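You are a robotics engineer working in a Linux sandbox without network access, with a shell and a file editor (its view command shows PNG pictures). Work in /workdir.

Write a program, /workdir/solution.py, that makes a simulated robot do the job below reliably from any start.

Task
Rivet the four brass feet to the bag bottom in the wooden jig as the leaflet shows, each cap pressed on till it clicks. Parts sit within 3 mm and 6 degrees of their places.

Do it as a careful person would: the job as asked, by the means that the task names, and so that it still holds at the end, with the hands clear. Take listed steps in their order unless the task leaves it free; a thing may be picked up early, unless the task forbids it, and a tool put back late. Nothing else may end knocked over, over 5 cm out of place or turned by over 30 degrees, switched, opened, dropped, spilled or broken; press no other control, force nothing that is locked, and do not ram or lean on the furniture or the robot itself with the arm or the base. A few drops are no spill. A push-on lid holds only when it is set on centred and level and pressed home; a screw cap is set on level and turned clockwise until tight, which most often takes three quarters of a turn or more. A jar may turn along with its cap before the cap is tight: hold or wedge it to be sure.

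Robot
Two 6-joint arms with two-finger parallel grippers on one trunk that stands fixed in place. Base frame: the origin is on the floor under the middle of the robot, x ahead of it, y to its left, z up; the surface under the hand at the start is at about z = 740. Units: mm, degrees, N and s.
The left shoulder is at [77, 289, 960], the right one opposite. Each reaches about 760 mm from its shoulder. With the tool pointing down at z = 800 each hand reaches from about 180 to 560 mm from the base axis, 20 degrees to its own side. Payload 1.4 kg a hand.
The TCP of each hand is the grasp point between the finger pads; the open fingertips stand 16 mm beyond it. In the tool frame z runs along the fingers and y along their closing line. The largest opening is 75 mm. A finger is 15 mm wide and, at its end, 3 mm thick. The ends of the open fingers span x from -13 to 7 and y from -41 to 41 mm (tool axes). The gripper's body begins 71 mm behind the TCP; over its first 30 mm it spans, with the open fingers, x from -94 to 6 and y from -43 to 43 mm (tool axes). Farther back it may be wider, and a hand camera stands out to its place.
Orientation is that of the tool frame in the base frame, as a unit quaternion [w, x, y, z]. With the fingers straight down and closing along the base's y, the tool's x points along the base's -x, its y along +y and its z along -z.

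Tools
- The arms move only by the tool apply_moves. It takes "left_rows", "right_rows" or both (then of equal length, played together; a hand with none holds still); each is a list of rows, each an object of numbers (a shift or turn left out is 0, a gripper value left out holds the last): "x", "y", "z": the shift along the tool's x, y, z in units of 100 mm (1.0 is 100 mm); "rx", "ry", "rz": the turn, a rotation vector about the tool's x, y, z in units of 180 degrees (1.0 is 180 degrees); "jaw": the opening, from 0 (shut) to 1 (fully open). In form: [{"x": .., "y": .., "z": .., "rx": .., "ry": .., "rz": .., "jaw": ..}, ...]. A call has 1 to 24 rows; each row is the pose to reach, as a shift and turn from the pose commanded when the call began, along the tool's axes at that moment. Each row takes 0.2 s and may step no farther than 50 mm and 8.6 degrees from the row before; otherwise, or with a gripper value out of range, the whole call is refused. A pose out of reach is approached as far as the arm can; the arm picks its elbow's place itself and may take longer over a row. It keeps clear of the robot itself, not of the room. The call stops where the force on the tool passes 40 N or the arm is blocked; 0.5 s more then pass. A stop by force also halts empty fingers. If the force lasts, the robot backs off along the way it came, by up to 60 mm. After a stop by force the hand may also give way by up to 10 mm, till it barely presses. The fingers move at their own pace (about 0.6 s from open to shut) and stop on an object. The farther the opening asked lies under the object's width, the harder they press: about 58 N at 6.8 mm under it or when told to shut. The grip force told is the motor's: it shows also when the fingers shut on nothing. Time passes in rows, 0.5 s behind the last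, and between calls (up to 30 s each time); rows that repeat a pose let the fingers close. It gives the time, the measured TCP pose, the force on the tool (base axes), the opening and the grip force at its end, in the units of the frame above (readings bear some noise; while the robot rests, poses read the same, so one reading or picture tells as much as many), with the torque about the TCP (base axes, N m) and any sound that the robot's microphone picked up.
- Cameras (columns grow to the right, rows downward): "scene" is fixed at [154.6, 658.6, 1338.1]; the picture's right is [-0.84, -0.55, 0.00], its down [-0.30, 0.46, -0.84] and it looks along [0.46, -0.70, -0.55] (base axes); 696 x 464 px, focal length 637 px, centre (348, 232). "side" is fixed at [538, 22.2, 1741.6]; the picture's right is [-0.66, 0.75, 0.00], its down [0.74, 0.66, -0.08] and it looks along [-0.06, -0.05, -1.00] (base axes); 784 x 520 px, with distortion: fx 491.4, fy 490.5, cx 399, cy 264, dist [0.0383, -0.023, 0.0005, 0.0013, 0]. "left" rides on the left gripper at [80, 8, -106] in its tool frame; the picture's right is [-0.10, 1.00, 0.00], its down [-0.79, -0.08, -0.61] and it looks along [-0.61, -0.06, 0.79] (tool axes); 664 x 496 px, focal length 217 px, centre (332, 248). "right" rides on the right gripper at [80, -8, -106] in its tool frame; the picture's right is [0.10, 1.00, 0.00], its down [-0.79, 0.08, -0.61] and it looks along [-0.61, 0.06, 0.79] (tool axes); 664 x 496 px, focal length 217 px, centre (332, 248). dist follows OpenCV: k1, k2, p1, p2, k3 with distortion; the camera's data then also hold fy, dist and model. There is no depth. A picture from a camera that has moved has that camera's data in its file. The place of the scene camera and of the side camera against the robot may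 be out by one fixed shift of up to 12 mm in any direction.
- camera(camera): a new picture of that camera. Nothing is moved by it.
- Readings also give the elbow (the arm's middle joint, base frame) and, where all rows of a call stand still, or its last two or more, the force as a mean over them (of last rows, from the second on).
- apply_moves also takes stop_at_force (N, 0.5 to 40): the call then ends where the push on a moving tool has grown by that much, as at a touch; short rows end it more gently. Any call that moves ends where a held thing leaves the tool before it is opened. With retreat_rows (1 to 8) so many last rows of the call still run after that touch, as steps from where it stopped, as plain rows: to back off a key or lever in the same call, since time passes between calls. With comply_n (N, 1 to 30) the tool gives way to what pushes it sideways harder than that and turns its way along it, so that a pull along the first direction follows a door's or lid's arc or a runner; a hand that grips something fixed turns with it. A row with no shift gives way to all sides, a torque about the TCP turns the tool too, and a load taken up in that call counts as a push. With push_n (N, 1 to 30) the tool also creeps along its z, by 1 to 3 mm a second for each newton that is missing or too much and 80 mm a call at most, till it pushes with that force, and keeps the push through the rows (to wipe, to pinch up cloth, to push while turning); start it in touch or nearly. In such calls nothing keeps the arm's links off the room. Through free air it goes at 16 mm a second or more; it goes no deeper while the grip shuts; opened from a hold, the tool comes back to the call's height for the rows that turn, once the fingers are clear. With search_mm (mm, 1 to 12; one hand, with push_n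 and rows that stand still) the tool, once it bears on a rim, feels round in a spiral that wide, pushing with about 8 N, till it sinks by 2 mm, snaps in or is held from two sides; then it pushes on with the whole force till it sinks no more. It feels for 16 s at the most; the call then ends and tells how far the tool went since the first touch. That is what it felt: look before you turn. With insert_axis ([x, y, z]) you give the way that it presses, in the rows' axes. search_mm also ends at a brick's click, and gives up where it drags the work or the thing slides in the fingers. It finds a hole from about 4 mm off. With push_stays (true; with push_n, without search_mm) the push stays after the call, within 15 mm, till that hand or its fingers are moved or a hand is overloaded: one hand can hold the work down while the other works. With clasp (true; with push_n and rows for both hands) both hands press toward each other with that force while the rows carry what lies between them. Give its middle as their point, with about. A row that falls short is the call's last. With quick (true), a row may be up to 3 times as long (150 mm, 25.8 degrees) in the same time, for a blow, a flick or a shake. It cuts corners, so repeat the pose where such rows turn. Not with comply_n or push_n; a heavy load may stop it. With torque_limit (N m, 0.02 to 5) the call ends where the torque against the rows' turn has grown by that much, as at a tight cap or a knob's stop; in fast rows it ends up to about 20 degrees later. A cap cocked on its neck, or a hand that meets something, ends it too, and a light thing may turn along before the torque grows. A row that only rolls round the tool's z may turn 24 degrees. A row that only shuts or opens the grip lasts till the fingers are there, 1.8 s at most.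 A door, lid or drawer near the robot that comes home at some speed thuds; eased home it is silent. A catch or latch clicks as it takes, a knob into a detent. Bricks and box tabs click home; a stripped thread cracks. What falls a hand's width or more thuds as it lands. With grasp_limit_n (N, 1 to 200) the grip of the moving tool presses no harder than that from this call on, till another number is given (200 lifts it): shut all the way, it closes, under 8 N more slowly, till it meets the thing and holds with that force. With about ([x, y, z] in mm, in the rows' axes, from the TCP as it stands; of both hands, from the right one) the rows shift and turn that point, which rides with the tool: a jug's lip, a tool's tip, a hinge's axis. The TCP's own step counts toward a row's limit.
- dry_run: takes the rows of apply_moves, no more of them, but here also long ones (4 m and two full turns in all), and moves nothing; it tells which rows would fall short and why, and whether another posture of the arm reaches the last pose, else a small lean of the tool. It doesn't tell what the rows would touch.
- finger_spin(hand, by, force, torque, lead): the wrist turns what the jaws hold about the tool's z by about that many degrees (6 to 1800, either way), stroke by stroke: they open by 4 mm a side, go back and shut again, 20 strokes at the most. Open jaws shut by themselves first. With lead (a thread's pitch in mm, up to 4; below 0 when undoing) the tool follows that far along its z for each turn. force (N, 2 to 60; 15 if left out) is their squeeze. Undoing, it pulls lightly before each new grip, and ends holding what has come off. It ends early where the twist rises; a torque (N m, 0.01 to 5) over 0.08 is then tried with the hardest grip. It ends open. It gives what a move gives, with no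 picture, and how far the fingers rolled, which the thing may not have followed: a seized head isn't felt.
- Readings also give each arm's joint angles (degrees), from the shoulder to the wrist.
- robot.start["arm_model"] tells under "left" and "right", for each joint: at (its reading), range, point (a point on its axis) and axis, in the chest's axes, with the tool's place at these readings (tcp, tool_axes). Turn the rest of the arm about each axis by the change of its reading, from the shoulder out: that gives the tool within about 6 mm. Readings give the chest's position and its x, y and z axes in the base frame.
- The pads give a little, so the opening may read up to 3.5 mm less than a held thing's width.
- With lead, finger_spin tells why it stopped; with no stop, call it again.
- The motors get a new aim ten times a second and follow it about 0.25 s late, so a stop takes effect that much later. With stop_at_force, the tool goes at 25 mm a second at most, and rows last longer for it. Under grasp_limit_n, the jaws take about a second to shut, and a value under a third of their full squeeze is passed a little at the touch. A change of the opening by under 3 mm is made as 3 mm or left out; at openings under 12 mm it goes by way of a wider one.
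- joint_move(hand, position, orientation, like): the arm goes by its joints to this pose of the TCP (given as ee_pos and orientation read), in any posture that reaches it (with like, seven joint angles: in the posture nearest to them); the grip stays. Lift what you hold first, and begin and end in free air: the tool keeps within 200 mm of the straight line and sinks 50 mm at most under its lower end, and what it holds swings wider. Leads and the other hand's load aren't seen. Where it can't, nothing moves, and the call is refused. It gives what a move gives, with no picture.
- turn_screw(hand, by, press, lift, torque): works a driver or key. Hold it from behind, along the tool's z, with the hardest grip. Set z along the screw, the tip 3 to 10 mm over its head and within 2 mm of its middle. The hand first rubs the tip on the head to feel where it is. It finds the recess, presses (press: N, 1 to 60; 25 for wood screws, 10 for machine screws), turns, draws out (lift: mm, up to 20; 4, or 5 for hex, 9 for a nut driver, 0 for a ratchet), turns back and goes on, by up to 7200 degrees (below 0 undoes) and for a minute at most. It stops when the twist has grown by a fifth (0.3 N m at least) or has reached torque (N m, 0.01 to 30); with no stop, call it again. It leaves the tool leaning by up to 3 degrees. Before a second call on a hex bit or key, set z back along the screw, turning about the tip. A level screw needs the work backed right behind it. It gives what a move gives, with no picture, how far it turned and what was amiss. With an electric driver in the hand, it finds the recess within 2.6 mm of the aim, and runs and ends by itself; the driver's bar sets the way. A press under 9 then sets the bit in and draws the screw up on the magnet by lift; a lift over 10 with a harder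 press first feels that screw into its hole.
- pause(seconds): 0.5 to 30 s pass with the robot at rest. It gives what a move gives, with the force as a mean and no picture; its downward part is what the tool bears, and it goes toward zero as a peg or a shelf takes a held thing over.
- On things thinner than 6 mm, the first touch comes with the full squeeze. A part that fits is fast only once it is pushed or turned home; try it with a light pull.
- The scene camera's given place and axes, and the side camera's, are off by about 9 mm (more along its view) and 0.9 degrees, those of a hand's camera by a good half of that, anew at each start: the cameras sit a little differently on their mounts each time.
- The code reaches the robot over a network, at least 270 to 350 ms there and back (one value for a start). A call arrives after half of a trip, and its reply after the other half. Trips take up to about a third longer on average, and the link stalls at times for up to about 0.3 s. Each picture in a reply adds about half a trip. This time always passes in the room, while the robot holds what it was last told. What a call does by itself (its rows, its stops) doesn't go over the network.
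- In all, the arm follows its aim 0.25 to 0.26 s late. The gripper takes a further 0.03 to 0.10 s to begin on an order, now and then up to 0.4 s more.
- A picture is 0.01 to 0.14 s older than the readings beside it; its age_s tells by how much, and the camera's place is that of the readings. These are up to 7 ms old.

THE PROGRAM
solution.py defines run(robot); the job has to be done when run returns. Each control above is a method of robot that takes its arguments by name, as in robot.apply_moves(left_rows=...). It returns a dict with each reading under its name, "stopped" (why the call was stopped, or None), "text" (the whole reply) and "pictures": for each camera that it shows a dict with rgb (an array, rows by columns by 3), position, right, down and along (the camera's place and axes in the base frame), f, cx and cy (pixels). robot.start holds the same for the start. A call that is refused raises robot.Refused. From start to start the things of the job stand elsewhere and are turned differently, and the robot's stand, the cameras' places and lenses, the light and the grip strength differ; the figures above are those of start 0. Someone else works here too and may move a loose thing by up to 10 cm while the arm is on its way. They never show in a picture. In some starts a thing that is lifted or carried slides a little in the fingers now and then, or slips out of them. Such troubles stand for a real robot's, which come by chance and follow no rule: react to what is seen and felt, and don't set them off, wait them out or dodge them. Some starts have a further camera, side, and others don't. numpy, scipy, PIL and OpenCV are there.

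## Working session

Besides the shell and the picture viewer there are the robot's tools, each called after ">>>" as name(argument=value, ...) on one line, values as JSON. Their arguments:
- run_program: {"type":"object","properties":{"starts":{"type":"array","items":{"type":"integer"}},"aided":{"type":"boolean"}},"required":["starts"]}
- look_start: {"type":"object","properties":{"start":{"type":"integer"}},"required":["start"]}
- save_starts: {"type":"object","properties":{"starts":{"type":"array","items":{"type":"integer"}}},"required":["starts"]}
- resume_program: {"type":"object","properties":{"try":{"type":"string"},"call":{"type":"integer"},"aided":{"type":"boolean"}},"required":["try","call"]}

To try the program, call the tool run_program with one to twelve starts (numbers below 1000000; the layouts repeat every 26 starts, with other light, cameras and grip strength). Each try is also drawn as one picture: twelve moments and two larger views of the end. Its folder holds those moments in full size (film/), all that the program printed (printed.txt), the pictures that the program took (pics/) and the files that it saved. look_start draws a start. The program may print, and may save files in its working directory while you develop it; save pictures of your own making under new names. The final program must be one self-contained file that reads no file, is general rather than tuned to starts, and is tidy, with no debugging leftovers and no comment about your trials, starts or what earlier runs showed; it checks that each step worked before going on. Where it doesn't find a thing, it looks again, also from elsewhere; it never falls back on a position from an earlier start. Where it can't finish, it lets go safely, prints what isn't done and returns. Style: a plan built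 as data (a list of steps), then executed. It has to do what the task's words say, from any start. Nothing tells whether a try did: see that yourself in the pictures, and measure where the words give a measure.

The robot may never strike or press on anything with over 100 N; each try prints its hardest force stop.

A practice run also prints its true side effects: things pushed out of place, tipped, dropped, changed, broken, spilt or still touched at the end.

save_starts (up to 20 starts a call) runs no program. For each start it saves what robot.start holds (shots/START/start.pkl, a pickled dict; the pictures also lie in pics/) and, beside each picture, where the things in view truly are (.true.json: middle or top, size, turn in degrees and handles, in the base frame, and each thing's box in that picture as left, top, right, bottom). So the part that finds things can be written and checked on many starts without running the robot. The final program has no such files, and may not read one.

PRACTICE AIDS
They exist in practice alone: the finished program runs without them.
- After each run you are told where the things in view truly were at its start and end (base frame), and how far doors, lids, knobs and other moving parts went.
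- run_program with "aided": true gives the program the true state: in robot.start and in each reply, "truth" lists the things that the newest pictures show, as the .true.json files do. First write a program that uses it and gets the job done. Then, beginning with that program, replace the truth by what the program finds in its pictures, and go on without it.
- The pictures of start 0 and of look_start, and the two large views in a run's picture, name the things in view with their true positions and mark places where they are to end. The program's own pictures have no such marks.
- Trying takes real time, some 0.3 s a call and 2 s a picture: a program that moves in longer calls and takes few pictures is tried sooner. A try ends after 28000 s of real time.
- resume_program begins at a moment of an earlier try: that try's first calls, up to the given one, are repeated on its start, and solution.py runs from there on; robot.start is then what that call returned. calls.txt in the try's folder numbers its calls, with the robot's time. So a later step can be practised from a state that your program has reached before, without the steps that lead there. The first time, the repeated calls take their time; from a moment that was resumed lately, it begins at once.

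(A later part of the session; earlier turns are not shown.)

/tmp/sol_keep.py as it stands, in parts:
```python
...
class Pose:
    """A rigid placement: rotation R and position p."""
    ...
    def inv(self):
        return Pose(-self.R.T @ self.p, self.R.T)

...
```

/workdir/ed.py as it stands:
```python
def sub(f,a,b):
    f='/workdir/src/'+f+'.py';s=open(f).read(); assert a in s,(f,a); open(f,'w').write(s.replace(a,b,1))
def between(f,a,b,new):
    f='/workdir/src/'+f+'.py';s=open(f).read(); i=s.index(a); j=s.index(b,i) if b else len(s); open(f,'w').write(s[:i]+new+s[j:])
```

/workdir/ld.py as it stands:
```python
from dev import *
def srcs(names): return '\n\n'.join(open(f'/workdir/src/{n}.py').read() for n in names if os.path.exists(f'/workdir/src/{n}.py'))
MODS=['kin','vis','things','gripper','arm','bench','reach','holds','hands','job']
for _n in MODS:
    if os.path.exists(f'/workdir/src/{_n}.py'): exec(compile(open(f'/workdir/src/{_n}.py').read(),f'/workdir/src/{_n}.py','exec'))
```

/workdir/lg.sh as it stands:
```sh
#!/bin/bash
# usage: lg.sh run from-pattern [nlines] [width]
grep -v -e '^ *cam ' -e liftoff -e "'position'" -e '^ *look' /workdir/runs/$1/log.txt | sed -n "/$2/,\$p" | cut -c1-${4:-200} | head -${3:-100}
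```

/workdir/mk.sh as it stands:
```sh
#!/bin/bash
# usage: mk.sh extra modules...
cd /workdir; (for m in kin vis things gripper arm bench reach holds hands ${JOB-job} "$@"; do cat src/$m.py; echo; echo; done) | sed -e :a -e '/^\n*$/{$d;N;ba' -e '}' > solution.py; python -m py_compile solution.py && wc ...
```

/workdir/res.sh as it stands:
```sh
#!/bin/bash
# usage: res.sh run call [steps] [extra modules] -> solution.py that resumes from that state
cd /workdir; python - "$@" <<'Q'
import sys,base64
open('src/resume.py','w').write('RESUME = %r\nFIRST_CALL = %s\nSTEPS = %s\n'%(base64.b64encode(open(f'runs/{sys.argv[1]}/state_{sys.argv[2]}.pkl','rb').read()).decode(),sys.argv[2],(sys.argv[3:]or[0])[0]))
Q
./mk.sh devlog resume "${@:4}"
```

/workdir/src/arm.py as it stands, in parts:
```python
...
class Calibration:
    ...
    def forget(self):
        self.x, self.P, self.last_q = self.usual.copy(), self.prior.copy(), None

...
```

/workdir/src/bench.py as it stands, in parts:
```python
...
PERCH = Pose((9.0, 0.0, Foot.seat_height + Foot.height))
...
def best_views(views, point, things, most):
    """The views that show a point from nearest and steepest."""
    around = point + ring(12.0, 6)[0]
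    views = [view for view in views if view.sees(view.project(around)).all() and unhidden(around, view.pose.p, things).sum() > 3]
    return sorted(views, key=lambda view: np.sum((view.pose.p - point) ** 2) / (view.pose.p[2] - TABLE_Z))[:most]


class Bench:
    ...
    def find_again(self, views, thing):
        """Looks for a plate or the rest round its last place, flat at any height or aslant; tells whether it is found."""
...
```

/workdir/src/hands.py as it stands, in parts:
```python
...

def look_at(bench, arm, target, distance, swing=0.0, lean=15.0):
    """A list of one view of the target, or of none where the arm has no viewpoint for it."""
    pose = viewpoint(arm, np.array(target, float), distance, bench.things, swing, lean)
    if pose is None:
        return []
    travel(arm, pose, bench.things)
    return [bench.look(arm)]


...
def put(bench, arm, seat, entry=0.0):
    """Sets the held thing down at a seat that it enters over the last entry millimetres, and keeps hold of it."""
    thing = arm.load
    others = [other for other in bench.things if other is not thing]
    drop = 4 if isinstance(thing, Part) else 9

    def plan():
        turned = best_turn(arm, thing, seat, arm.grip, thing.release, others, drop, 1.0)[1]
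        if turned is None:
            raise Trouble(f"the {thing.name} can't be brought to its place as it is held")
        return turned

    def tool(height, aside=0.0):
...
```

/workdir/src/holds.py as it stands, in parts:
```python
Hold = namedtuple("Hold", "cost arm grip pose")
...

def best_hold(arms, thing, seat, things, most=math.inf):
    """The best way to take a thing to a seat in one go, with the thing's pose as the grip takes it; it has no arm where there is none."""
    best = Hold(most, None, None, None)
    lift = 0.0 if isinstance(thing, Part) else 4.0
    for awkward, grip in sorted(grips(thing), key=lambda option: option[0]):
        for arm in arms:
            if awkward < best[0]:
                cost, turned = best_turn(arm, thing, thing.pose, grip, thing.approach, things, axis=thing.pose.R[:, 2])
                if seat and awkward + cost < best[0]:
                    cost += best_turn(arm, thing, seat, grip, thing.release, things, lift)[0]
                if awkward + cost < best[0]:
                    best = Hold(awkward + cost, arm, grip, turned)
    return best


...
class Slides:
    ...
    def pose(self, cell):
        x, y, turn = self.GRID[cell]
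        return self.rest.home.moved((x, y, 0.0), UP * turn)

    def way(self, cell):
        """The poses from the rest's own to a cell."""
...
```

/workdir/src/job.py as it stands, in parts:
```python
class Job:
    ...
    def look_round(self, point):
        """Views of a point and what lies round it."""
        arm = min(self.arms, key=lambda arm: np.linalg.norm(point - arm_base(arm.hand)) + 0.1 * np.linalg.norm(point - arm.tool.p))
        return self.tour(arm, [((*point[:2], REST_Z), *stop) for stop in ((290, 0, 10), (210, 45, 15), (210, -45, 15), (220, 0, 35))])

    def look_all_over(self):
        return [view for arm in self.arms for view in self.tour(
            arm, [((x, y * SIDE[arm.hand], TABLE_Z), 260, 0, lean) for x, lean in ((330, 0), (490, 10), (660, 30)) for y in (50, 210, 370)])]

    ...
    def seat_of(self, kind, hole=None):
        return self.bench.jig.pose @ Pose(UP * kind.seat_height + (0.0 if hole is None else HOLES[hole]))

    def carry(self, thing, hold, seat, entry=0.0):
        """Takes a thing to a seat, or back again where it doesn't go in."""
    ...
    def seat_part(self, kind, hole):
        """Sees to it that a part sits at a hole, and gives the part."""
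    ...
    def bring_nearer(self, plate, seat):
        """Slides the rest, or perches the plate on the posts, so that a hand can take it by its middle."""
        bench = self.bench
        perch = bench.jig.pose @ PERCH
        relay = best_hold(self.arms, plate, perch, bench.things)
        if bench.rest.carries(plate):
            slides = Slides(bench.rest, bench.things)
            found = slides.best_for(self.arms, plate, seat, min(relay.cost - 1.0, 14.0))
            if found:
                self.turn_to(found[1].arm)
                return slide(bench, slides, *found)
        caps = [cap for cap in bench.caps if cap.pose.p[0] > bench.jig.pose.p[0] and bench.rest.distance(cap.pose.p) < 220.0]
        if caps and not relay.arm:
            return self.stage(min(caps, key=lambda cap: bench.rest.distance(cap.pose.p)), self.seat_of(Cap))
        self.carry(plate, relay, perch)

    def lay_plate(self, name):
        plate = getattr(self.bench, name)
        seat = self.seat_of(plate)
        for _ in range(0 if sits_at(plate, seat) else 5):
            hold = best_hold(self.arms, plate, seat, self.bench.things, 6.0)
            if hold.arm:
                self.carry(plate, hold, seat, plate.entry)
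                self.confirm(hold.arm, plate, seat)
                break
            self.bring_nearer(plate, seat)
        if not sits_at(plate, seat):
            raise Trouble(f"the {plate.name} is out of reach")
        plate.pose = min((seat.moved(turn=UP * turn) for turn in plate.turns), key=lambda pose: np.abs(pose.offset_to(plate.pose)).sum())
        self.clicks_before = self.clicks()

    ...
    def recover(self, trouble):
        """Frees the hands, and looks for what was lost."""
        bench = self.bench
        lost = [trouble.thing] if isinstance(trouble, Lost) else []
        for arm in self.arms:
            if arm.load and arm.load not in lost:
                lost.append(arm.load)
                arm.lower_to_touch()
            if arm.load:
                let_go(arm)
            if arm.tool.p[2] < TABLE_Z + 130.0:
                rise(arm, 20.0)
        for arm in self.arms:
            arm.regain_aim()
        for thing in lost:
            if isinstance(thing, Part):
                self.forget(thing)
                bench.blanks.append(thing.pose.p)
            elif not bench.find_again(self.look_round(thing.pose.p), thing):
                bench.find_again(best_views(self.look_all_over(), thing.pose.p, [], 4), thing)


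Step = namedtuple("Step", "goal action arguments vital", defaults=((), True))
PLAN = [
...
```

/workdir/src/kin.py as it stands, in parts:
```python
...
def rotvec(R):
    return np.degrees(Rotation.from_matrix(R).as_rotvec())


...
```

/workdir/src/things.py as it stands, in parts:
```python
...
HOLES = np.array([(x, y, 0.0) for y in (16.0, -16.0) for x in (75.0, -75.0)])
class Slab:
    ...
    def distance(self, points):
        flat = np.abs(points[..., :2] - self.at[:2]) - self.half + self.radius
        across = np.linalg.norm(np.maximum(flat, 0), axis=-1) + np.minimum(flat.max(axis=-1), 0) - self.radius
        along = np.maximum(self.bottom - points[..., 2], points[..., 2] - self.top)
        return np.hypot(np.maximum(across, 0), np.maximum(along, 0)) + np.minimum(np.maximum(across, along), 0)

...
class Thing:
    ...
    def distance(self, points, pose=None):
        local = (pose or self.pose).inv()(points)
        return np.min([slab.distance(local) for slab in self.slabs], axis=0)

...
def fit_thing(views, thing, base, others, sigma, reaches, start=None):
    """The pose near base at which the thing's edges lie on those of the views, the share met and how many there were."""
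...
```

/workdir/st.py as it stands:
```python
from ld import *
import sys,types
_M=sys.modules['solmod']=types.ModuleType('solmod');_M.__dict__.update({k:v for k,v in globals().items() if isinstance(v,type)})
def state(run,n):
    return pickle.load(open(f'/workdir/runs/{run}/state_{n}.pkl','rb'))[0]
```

```bash
cd /workdir; python - <<'P'
from ed import *
sub('holds','''def best_hold(arms, thing, seat, things, most=math.inf):
    """The best way to take a thing to a seat in one go, with the thing's pose as the grip takes it; it has no arm where there is none."""
    best = Hold(most, None, None, None)
    lift = 0.0 if isinstance(thing, Part) else 4.0
''','''def best_hold(arms, thing, seat, things, most=math.inf, fall=4.0):
    """The best way to take a thing to a seat in one go, with the thing's pose as the grip takes it; it has no arm where there is none.

    A plate may be let go so far above its seat as fall says."""
    best = Hold(most, None, None, None)
    lift = 0.0 if isinstance(thing, Part) else fall
''')
sub('hands','drop = 4 if isinstance(thing, Part) else 9','drop = 4 if isinstance(thing, Part) else 9 if entry else 16')
sub('job','''        relay = best_hold(self.arms, plate, perch, bench.things)
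''','''        relay = best_hold(self.arms, plate, perch, bench.things, fall=10.0)
''')
sub('job','''        seat = self.seat_of(plate)
        for _ in range(0 if''','''        seat = self.seat_of(plate)
        if len(self.bench.feet) < len(HOLES):
            self.reseat_feet()
        for _ in range(0 if''')
sub('job','''    def lay_plate(''','''    def reseat_feet(self):
        """Stands the feet that were knocked out in their pockets again, with the panel out of the way."""
        bench = self.bench
        if bench.jig.distance(bench.panel.pose(bench.panel.hull)).min() < 25.0:
            shelf = bench.rest.pose @ Pose((0.0, -45.0, 0.0))
            self.carry(bench.panel, best_hold(self.arms, bench.panel, shelf, bench.things, fall=12.0), shelf)
        for hole in range(len(HOLES)):
            self.seat_part(Foot, hole)

    def lay_plate(''')
between('job','''            elif not bench.find_again(self.look_round''','''Step = namedtuple''','''            else:
                self.look_for(thing)

    def look_for(self, thing):
        """Finds a plate or the rest again, and looks what else has been shifted with it."""
        bench, views = self.bench, self.look_round(thing.pose.p)
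        if not bench.find_again(views, thing):
            views = self.look_all_over()
            bench.find_again(best_views(views, thing.pose.p, [], 4), thing)
        if thing is bench.panel:
            for foot in [foot for foot in bench.feet if is_gone(bench, views, foot)]:
                self.forget(foot)


''')
sub('hands','''def look_at(''','''def is_gone(bench, views, part):
    """Whether the views show a part's place without the part."""
    _, share, count = fit_thing(views, part, part.pose, bench.things, (1.0, 1.0, 1.0, 4.0, 4.0, 1e-3), (2, 2))
    return count > 60 and share < 0.45


def look_at(''')
P
cat > t48.py <<'P'
from st import *
import time
j=state('024_start12',193);b=j.bench;p=b.panel
for seat,most,fall in ((j.seat_of(p),6.,4.),(b.jig.pose@PERCH,math.inf,10.),(None,math.inf,4.),(b.rest.pose@Pose((0,-45,0)),math.inf,12.)):
    t0=time.time();h=best_hold(j.arms,p,seat,b.things,most,fall);print(h.cost,h.arm and (h.arm.hand,h.grip.p,rotvec(h.grip.R),(h.pose@h.grip.inv()).R[:,2]),time.time()-t0)
P
OMP_NUM_THREADS=1 python t48.py
```

```text
6.0 None 0.18559002876281738
15.684220271351533 ('right', array([3.6 , 2.92, 6.85]), array([ -5.15, 157.57,  29.2 ]), array([-0.18,  0.27, -0.95])) 0.5363788604736328
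14.550241098892553 ('right', array([4.06, 2.78, 7.43]), array([ -6.27, 152.7 ,  28.3 ]), array([-0.17,  0.35, -0.92])) 0.5003859996795654
19.4061823274693 ('right', array([2.87, 2.1 , 8.87]), array([ -5.15, 157.57,  29.2 ]), array([-0.18,  0.27, -0.95])) 0.9308030605316162
```

```bash
cd /workdir; ./res.sh 024_start12 193 1
```

```text
2116 solution.py
```

>>> resume_program(try="024_start12", call=193, aided=true)

```text
start 12: the program ran to its end; ended at 437 s after 34 calls; force stops 0; side effects: none; picture: runs/025_start12/film.png
truly, at the start (base frame, mm): red bottom panel middle [606.0, -120.0, 755.0], turned -96.0 degrees; bottom stiffener middle [692.0, -128.0, 756.0], turned -96.0 degrees; brass bag foot middle [575.0, -273.0, 754.0], turned 49.0 degrees; brass bag foot middle [579.0, 176.0, 754.0], turned -79.0 degrees; brass bag foot middle [689.0, 74.0, 754.0], turned -19.0 degrees; brass bag foot middle [432.0, 15.0, 754.0], turned 29.0 degrees; rivet cap middle [399.0, -101.0, 746.0], turned -18.0 degrees; rivet cap middle [421.0, -394.0, 746.0], turned 86.0 degrees; rivet cap middle [401.0, -171.0, 746.0], turned 73.0 degrees; rivet cap middle [351.0, -332.0, 746.0], turned 91.0 degrees; cord lock spring middle [510.0, 293.0, 755.0], turned -90.0 degrees; black cord lock plunger middle [510.0, 237.0, 763.0], turned -90.0 degrees; cord lock spring middle [570.0, 293.0, 755.0], turned -90.0 degrees; spring block middle [570.0, 265.0, 746.0], turned -90.0 degrees; teal cord lock plunger middle [570.0, 237.0, 763.0], turned -90.0 degrees; cord lock spring middle [630.0, 293.0, 755.0], turned -90.0 degrees
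truly, at the end (base frame, mm): red bottom panel middle [559.0, -120.0, 756.0], turned -94.0 degrees; bottom stiffener middle [701.0, -128.0, 756.0], turned -95.0 degrees; brass bag foot middle [525.0, -45.0, 764.0], turned 79.0 degrees; brass bag foot middle [494.0, -195.0, 764.0], turned -138.0 degrees; brass bag foot middle [494.0, -45.0, 764.0], turned -69.0 degrees; brass bag foot middle [525.0, -195.0, 765.0], turned 2.0 degrees; rivet cap middle [399.0, -101.0, 746.0], turned -18.0 degrees; rivet cap middle [421.0, -394.0, 746.0], turned 86.0 degrees; rivet cap middle [401.0, -171.0, 746.0], turned 73.0 degrees; rivet cap middle [351.0, -332.0, 746.0], turned 91.0 degrees; cord lock spring middle [510.0, 293.0, 755.0], turned -90.0 degrees; black cord lock plunger middle [510.0, 237.0, 763.0], turned -90.0 degrees; cord lock spring middle [570.0, 293.0, 755.0], turned -90.0 degrees; spring block middle [570.0, 265.0, 746.0], turned -90.0 degrees; barrel block middle [570.0, 655.0, 746.0], turned -90.0 degrees; teal cord lock plunger middle [570.0, 237.0, 763.0], turned -90.0 degrees
lay the red panel on the feet: the red panel is not where it was
lay the red panel on the feet: neither hand can take the red panel
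lay the red panel on the feet: neither hand can take the red panel
lay the red panel on the feet: neither hand can take the red panel
lay the red panel on the feet: neither hand can take the red panel
lay the red panel on the feet: neither hand can take the red panel
Not done: lay the red panel on the feet
calls 227 cpu 34
```

```bash
cd /workdir; ./lg.sh 025_start12 '== lay' 70 230
```

```text
== lay the red panel on the feet #193
 TAKE right red panel at [ 570. -138.  762.] cost 15.7 lean-15 roll-12 yaw-96 grip [3.6 2.9 6.8] q [ 10.  71.  46.  68.  72. 105.]
    fit red panel [ 570.4 -138.   762.5] d[ 0.62 -0.29  0.    0.   -0.    0.26] share 0.96 n165
  glide #196 t357 F[ 0. -1. -0.] w75.0 g0 to [ 571.3 -143.3  782.3] err [-1.49  0.73 -2.71 -0.02  0.5  -0.09]
    fit red panel [ 570.2 -137.8  762.5] d[-0.21  0.27  0.    0.   -0.    0.01] share 0.93 n141
  glide #198 t359 F[ 0.  0. -0.] w75.0 g0 to [ 568.3 -143.   768.6] err [ 1.37  0.84  1.79  0.05 -0.08 -0.15]
  glide #199 t360 F[1. 0. 1.] w75.0 g0 to [ 568.3 -143.   768.6] err [-0.03  0.23  0.15  0.13 -0.16  0.4 ]
  CALL #200 t362 F[-4.  0. -0.] w57.0 g0 {'grasp_limit_n': 15.0} [] [546.0, -120.3, 771.7]
    fit red panel [ 570.5 -137.6  762.1] d[-0.26  0.65  0.    0.    0.    0.75] share 0.47 n113
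 !! play Lost('the red panel is not where it was')
 !! glide Lost('the red panel is not where it was')
 RECOVER #202 Lost('the red panel is not where it was')
 TRUTH [('tom panel', [559.0, -120.0, 756.0], -94.0, 29), ('stiffener', [701.0, -128.0, 756.0], -95.0, 0), (' bag foot', [525.0, -45.0, 764.0], 79.0, 0), (' bag foot', [494.0, -195.0, 764.0], -138.0, 0), (' bag foot', [494.0, -45.
 RECOVER #215 Trouble('neither hand can take the red panel')
 TRUTH [('tom panel', [559.0, -120.0, 756.0], -94.0, 29), ('stiffener', [701.0, -128.0, 756.0], -95.0, 0), (' bag foot', [525.0, -45.0, 764.0], 79.0, 0), (' bag foot', [494.0, -195.0, 764.0], -138.0, 0), (' bag foot', [494.0, -45.
 RECOVER #218 Trouble('neither hand can take the red panel')
 TRUTH [('tom panel', [559.0, -120.0, 756.0], -94.0, 29), ('stiffener', [701.0, -128.0, 756.0], -95.0, 0), (' bag foot', [525.0, -45.0, 764.0], 79.0, 0), (' bag foot', [494.0, -195.0, 764.0], -138.0, 0), (' bag foot', [494.0, -45.
 RECOVER #220 Trouble('neither hand can take the red panel')
 TRUTH [('tom panel', [559.0, -120.0, 756.0], -94.0, 29), ('stiffener', [701.0, -128.0, 756.0], -95.0, 0), (' bag foot', [525.0, -45.0, 764.0], 79.0, 0), (' bag foot', [494.0, -195.0, 764.0], -138.0, 0), (' bag foot', [494.0, -45.
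 RECOVER #222 Trouble('neither hand can take the red panel')
 TRUTH [('tom panel', [559.0, -120.0, 756.0], -94.0, 29), ('stiffener', [701.0, -128.0, 756.0], -95.0, 0), (' bag foot', [525.0, -45.0, 764.0], 79.0, 0), (' bag foot', [494.0, -195.0, 764.0], -138.0, 0), (' bag foot', [494.0, -45.
 RECOVER #224 Trouble('neither hand can take the red panel')
 TRUTH [('tom panel', [559.0, -120.0, 756.0], -94.0, 29), ('stiffener', [701.0, -128.0, 756.0], -95.0, 0), (' bag foot', [525.0, -45.0, 764.0], 79.0, 0), (' bag foot', [494.0, -195.0, 764.0], -138.0, 0), (' bag foot', [494.0, -45.
== take the hands clear #226
TRUTH [('tom panel', [559.0, -120.0, 756.0], -94.0, 29), ('stiffener', [701.0, -128.0, 756.0], -95.0, 0), (' bag foot', [525.0, -45.0, 764.0], 79.0, 0), (' bag foot', [494.0, -195.0, 764.0], -138.0, 0), (' bag foot', [494.0, -45.0
```

```bash
cd /workdir; ls; wc -l src/*.py; cat mk.sh res.sh lg.sh
```

```text
__pycache__
cal1.pkl
cal1.py
cal2.pkl
cal2.py
cal3.py
cal4.pkl
cal4.py
cal5.py
common.py
dev.py
e1.py
e2.py
e3.py
e4.py
e5.py
ed.py
fing.pkl
fing.py
held.pkl
lay.py
ld.py
lg.sh
meas.py
mk.sh
mo.py
pics
reach.py
replay.py
res.sh
runs
rv.py
shots
solution.py
src
st.py
start0
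sv.py
t1.py
t10.pkl
t10.py
t10b.pkl
t11.py
t12.py
t13.py
t14.py
t15.py
t16.py
t17.py
t18.py
t19.py
t2.py
t20.py
t21.py
t22.py
t23.py
t24.py
t25.py
t26.py
t27.py
t28.py
t29.py
t3.pkl
t3.py
t30.py
t31.py
t32.py
t33.py
t34.py
t35.py
t36.py
t37.py
t38.py
t39.py
t4.py
t40.py
t41.py
t42.py
t43.py
t44.py
t45.py
t46.py
t47.py
t48.py
t5.py
t6.py
t7.py
t8.pkl
t8.py
t9.py
v
   266 src/arm.py
   271 src/bench.py
   108 src/devlog.py
    81 src/gripper.py
   193 src/hands.py
   185 src/holds.py
   313 src/job.py
    89 src/kin.py
    34 src/probe1.py
    31 src/probe2.py
    12 src/probe3.py
    15 src/probe4.py
    13 src/probe5.py
    84 src/reach.py
     3 src/resume.py
   274 src/things.py
   227 src/vis.py
  2199 total
#!/bin/bash
# usage: mk.sh extra modules...
cd /workdir; (for m in kin vis things gripper arm bench reach holds hands ${JOB-job} "$@"; do cat src/$m.py; echo; echo; done) | sed -e :a -e '/^\n*$/{$d;N;ba' -e '}' > solution.py; python -m py_compile solution.py && wc -l solution.py
#!/bin/bash
# usage: res.sh run call [steps] [extra modules] -> solution.py that resumes from that state
cd /workdir; python - "$@" <<'Q'
import sys,base64
open('src/resume.py','w').write('RESUME = %r\nFIRST_CALL = %s\nSTEPS = %s\n'%(base64.b64encode(open(f'runs/{sys.argv[1]}/state_{sys.argv[2]}.pkl','rb').read()).decode(),sys.argv[2],(sys.argv[3:]or[0])[0]))
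Q
./mk.sh devlog resume "${@:4}"
#!/bin/bash
# usage: lg.sh run from-pattern [nlines] [width]
grep -v -e '^ *cam ' -e liftoff -e "'position'" -e '^ *look' /workdir/runs/$1/log.txt | sed -n "/$2/,\$p" | cut -c1-${4:-200} | head -${3:-100}
```

```bash
cd /workdir/src; cat job.py
```

```text
class Job:
    """The steps of the job.  Each raises Trouble unless it has seen that it worked, and may be begun again."""

    def __init__(self, robot):
        self.arms = [Arm(robot, hand) for hand in SIDE]
        self.bench = Bench()
        self.missed_at, self.clicks_before = None, 0

    def turn_to(self, arm):
        """Gets the other arm out of this one's way."""
        for other in self.arms:
            if other is not arm:
                park(other, self.bench.things)

    def tour(self, arm, stops):
        """Views from this arm; each stop is a target, a distance, a swing and a lean."""
        self.turn_to(arm)
        return [view for stop in stops for view in look_at(self.bench, arm, *stop)]

    def look_round(self, point):
        """Views of a point and what lies round it."""
        arm = min(self.arms, key=lambda arm: np.linalg.norm(point - arm_base(arm.hand)) + 0.1 * np.linalg.norm(point - arm.tool.p))
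        return self.tour(arm, [((*point[:2], REST_Z), *stop) for stop in ((290, 0, 10), (210, 45, 15), (210, -45, 15), (220, 0, 35))])

    def look_all_over(self):
        return [view for arm in self.arms for view in self.tour(
            arm, [((x, y * SIDE[arm.hand], TABLE_Z), 260, 0, lean) for x, lean in ((330, 0), (490, 10), (660, 30)) for y in (50, 210, 370)])]

    def find_jig(self):
        bench = self.bench
        for arm in self.arms:
            for y, distance, swing in ((30, 340, 0), (-40, 300, 30), (60, 380, -30)):
                near = np.array([480.0, y * SIDE[arm.hand], REST_Z])
                for view in self.tour(arm, [(near, distance, swing, 15)]):
                    bench.find_jig(view, near)
                    if bench.jig:
                        return bench.anchor(arm, view)
        raise Trouble("the jig is not to be seen")

    def survey(self):
        """Calibrates each arm on the jig and finds everything else."""
        bench, views, jig = self.bench, [], self.bench.jig.pose.p
        for arm in self.arms:
            side = SIDE[arm.hand]
            own = self.tour(arm, [(jig, 330, 0, 15), (jig, 270, 45, 5), (jig, 270, -45, 25), ((620, 260 * side, TABLE_Z), 300, 0, 25),
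                                  ((340, 260 * side, TABLE_Z), 300, 0, 0), ((330, 0, TABLE_Z), 260, 0, 0),
                                  (jig + (130, 0, 0), 230, 0, 30), (jig, 190, 20, 20)])
            bench.calibrate(arm, own)
            views += own
        for _ in range(2):
            bench.find_plates(views)
            if bench.rest:
                bench.find_scenery(views)
                bench.find_parts(views)
            if len(bench.feet + bench.caps) == 2 * len(HOLES):
                return
            views += self.look_all_over()
        if not bench.rest:
            raise Trouble("the red panel and the stiffener are not to be seen")

    def seek(self, kind):
        """Looks for the parts of a kind that are missing: first where one was last seen, then all over."""
        parts, views = self.bench.parts(kind), []
        for more_views in (lambda: [] if self.missed_at is None else self.look_round(self.missed_at), self.look_all_over):
            views += more_views() if len(parts) < len(HOLES) else []
            while views and len(parts) < len(HOLES) and (part := self.bench.find_stray(views, kind, self.missed_at)):
                parts.append(part)

    def standing(self, kind):
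        """The parts of a kind that stand; finds those that are missing and stands up those that lie."""
        parts = self.bench.parts(kind)
        for _ in range(4):
            self.seek(kind)
            fallen = next((part for part in parts if not part.upright), None)
            if not fallen:
                break
            self.stage(fallen, self.seat_of(kind))
            self.forget(fallen)
        return [part for part in parts if part.upright]

    def forget(self, part):
        self.bench.parts(type(part)).remove(part)
        self.missed_at = part.pose.p

    def seat_of(self, kind, hole=None):
        return self.bench.jig.pose @ Pose(UP * kind.seat_height + (0.0 if hole is None else HOLES[hole]))

    def carry(self, thing, hold, seat, entry=0.0):
        """Takes a thing to a seat, or back again where it doesn't go in."""
        bench, arm = self.bench, hold.arm
        if not arm:
            raise Trouble(f"neither hand can take the {thing.name}")
        self.turn_to(arm)
        take(bench, thing, hold)
        origin = thing.pose
        lift(bench, arm)
        try:
            seat = put(bench, arm, seat, entry)
        except Trouble as trouble:
            if not isinstance(trouble, Lost):
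                put(bench, arm, origin)
                let_go(arm)
            raise
        let_go(arm)
        thing.pose = seat

    def stage(self, part, seat):
        """Sets a part down, as upright as the grip allows, at a free place from which it goes easily to its seat."""
        bench = self.bench
        hold = best_hold(self.arms, part, None, bench.things)
        if not hold.arm:
            raise Trouble(f"neither hand can take the {part.name}")
        tilted = rot([0, 1, 0], 0.0 if part.upright else tilt_left(hold.grip))
        stance = Pose(-UP * (part.hull @ tilted[2]).min(), tilted)
        others = [thing for thing in bench.things if thing is not part]
        spots = [flat_pose(x, y, TABLE_Z) for x in range(300, 581, 20) for y in range(-320, 321, 20)]
        spots = [spot for spot in spots if min(thing.distance(spot.p + 6.0 * UP) for thing in others) > 40.0 and bench.in_work_area(spot.p)]
        spots.sort(key=lambda spot: np.linalg.norm(spot.p - seat.p + (70.0, 0.0, 0.0)) + 0.3 * np.linalg.norm(spot.p - part.pose.p))
        for spot in spots:
            if best_turn(hold.arm, part, spot @ stance, hold.grip, part.release, others, 2.0)[0] < 3.0:
                if best_hold(self.arms, type(part)(spot), seat if part.upright else None, others, 3.5).arm:
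                    return self.carry(part, hold, spot @ stance)
        raise Trouble(f"there is no free place for the {part.name}")

    def fetch(self, parts, seat):
        """Takes the handiest of these parts to a seat; gives the part and the arm."""
        def handiest(goal, most):
            return min(((part, best_hold(self.arms, part, goal, self.bench.things, most)) for part in parts), key=lambda option: option[1].cost)

        part, hold = handiest(seat, 4.5)
        if not hold.arm:
            part = handiest(None, math.inf)[0]
            self.stage(part, seat)
            hold = best_hold(self.arms, part, seat, self.bench.things)
        self.carry(part, hold, seat, part.entry)
        return part, hold.arm

    def confirm(self, arm, thing, seat):
        inspect(self.bench, arm, thing)
        if not sits_at(thing, seat):
            raise Lost(thing)

    def seat_part(self, kind, hole):
        """Sees to it that a part sits at a hole, and gives the part."""
        seat, parts = self.seat_of(kind, hole), self.standing(kind)
        part = next((part for part in parts if sits_at(part, seat)), None)
        if not part:
            loose = [part for part in parts if not any(sits_at(part, self.seat_of(kind, other)) for other in range(len(HOLES)))]
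            if not loose:
                raise Trouble(f"a {kind.name} is missing")
            part, arm = self.fetch([part for part in loose if np.linalg.norm(part.pose.p - seat.p) < 24.0] or loose, seat)
            self.confirm(arm, part, seat)
        part.pose = seat
        return part

    def rivet(self, hole):
        """Pushes a cap onto a post and, unless it has clicked by then, presses it till it does."""
        cap = self.seat_part(Cap, hole)
        if self.clicks() == self.clicks_before:
            hold = best_press(self.arms, cap, self.bench.things)
            if not hold.arm:
                raise Trouble("neither hand can press the cap")
            self.turn_to(hold.arm)
            press_home(self.bench, hold)
            if self.clicks() == self.clicks_before:
                self.confirm(hold.arm, cap, cap.pose)
                raise Trouble("the cap did not click")
        self.clicks_before = self.clicks()

    def clicks(self):
        return sum(arm.clicks for arm in self.arms)

    def bring_nearer(self, plate, seat):
        """Slides the rest, or perches the plate on the posts, so that a hand can take it by its middle."""
        bench = self.bench
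        perch = bench.jig.pose @ PERCH
        relay = best_hold(self.arms, plate, perch, bench.things, fall=10.0)
        if bench.rest.carries(plate):
            slides = Slides(bench.rest, bench.things)
            found = slides.best_for(self.arms, plate, seat, min(relay.cost - 1.0, 14.0))
            if found:
                self.turn_to(found[1].arm)
                return slide(bench, slides, *found)
        caps = [cap for cap in bench.caps if cap.pose.p[0] > bench.jig.pose.p[0] and bench.rest.distance(cap.pose.p) < 220.0]
        if caps and not relay.arm:
            return self.stage(min(caps, key=lambda cap: bench.rest.distance(cap.pose.p)), self.seat_of(Cap))
        self.carry(plate, relay, perch)

    def reseat_feet(self):
        """Stands the feet that were knocked out in their pockets again, with the panel out of the way."""
        bench = self.bench
        if bench.jig.distance(bench.panel.pose(bench.panel.hull)).min() < 25.0:
            shelf = bench.rest.pose @ Pose((0.0, -45.0, 0.0))
            self.carry(bench.panel, best_hold(self.arms, bench.panel, shelf, bench.things, fall=12.0), shelf)
        for hole in range(len(HOLES)):
            self.seat_part(Foot, hole)

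    def lay_plate(self, name):
        plate = getattr(self.bench, name)
        seat = self.seat_of(plate)
        if len(self.bench.feet) < len(HOLES):
            self.reseat_feet()
        for _ in range(0 if sits_at(plate, seat) else 5):
            hold = best_hold(self.arms, plate, seat, self.bench.things, 6.0)
            if hold.arm:
                self.carry(plate, hold, seat, plate.entry)
                self.confirm(hold.arm, plate, seat)
                break
            self.bring_nearer(plate, seat)
        if not sits_at(plate, seat):
            raise Trouble(f"the {plate.name} is out of reach")
        plate.pose = min((seat.moved(turn=UP * turn) for turn in plate.turns), key=lambda pose: np.abs(pose.offset_to(plate.pose)).sum())
        self.clicks_before = self.clicks()

    def return_rest(self):
        bench, rest = self.bench, self.bench.rest

        def astray():
            return np.linalg.norm(rest.home.offset_to(rest.pose)[[0, 1, 5]] * (1.0, 1.0, 1.7)) > 25.0

        if astray():
            slides = Slides(rest, bench.things)
            way = slides.way(slides.cell(rest.home, np.isfinite(slides.lengths)))
            hold = slides.best_drag(self.arms, way)
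            if hold.arm and len(way) > 1:
                self.turn_to(hold.arm)
                slide(bench, slides, way, hold)
        if astray():
            raise Trouble("the rest is not back in its place")

    def check_work(self):
        """Looks at the finished bottom from both hands."""
        bench = self.bench
        for arm in self.arms:
            self.turn_to(arm)
            inspect(bench, arm, bench.stiffener)
            if sits_at(bench.stiffener, self.seat_of(Stiffener)):
                return
        raise Trouble("the bottom does not lie flat in the jig")

    def withdraw(self):
        for arm in self.arms:
            park(arm, self.bench.things)

    def recover(self, trouble):
        """Frees the hands, and looks for what was lost."""
        bench = self.bench
        lost = [trouble.thing] if isinstance(trouble, Lost) else []
        for arm in self.arms:
            if arm.load and arm.load not in lost:
                lost.append(arm.load)
                arm.lower_to_touch()
            if arm.load:
                let_go(arm)
            if arm.tool.p[2] < TABLE_Z + 130.0:
                rise(arm, 20.0)
        for arm in self.arms:
            arm.regain_aim()
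        for thing in lost:
            if isinstance(thing, Part):
                self.forget(thing)
                bench.blanks.append(thing.pose.p)
            else:
                self.look_for(thing)

    def look_for(self, thing):
        """Finds a plate or the rest again, and looks what else has been shifted with it."""
        bench, views = self.bench, self.look_round(thing.pose.p)
        if not bench.find_again(views, thing):
            views = self.look_all_over()
            bench.find_again(best_views(views, thing.pose.p, [], 4), thing)
        if thing is bench.panel:
            for foot in [foot for foot in bench.feet if is_gone(bench, views, foot)]:
                self.forget(foot)


Step = namedtuple("Step", "goal action arguments vital", defaults=((), True))
PLAN = [
    Step("find the jig", Job.find_jig),
    Step("find the parts", Job.survey),
    *(Step(f"stand foot {hole + 1} in its pocket", Job.seat_part, (Foot, hole)) for hole in range(len(HOLES))),
    Step("lay the red panel on the feet", Job.lay_plate, ("panel",)),
    Step("lay the stiffener on the panel", Job.lay_plate, ("stiffener",)),
    Step("put the panel rest back", Job.return_rest, vital=False),
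    *(Step(f"press cap {hole + 1} on till it clicks", Job.rivet, (hole,), vital=False) for hole in range(len(HOLES))),
    Step("see that the bottom lies flat in the jig", Job.check_work, vital=False),
    Step("take the hands clear", Job.withdraw),
]
TRIES = 6


def attempt(job, step, troubles):
    """Tries a step, recovering after each trouble; tells whether it got done."""
    for _ in range(TRIES):
        try:
            step.action(job, *step.arguments)
            return True
        except troubles as trouble:
            print(f"{step.goal}: {trouble}")
            try:
                job.recover(trouble)
            except troubles as further:
                print(f"recovering: {further}")
    return False


def run(robot):
    job, troubles, undone = Job(robot), (Trouble, robot.Refused), []
    for step in PLAN:
        blocked = step is not PLAN[-1] and any(earlier.vital for earlier in undone)
        if blocked or not attempt(job, step, troubles):
            undone.append(step)
    print("Not done: " + "; ".join(step.goal for step in undone) if undone else "All four feet are riveted.")
```

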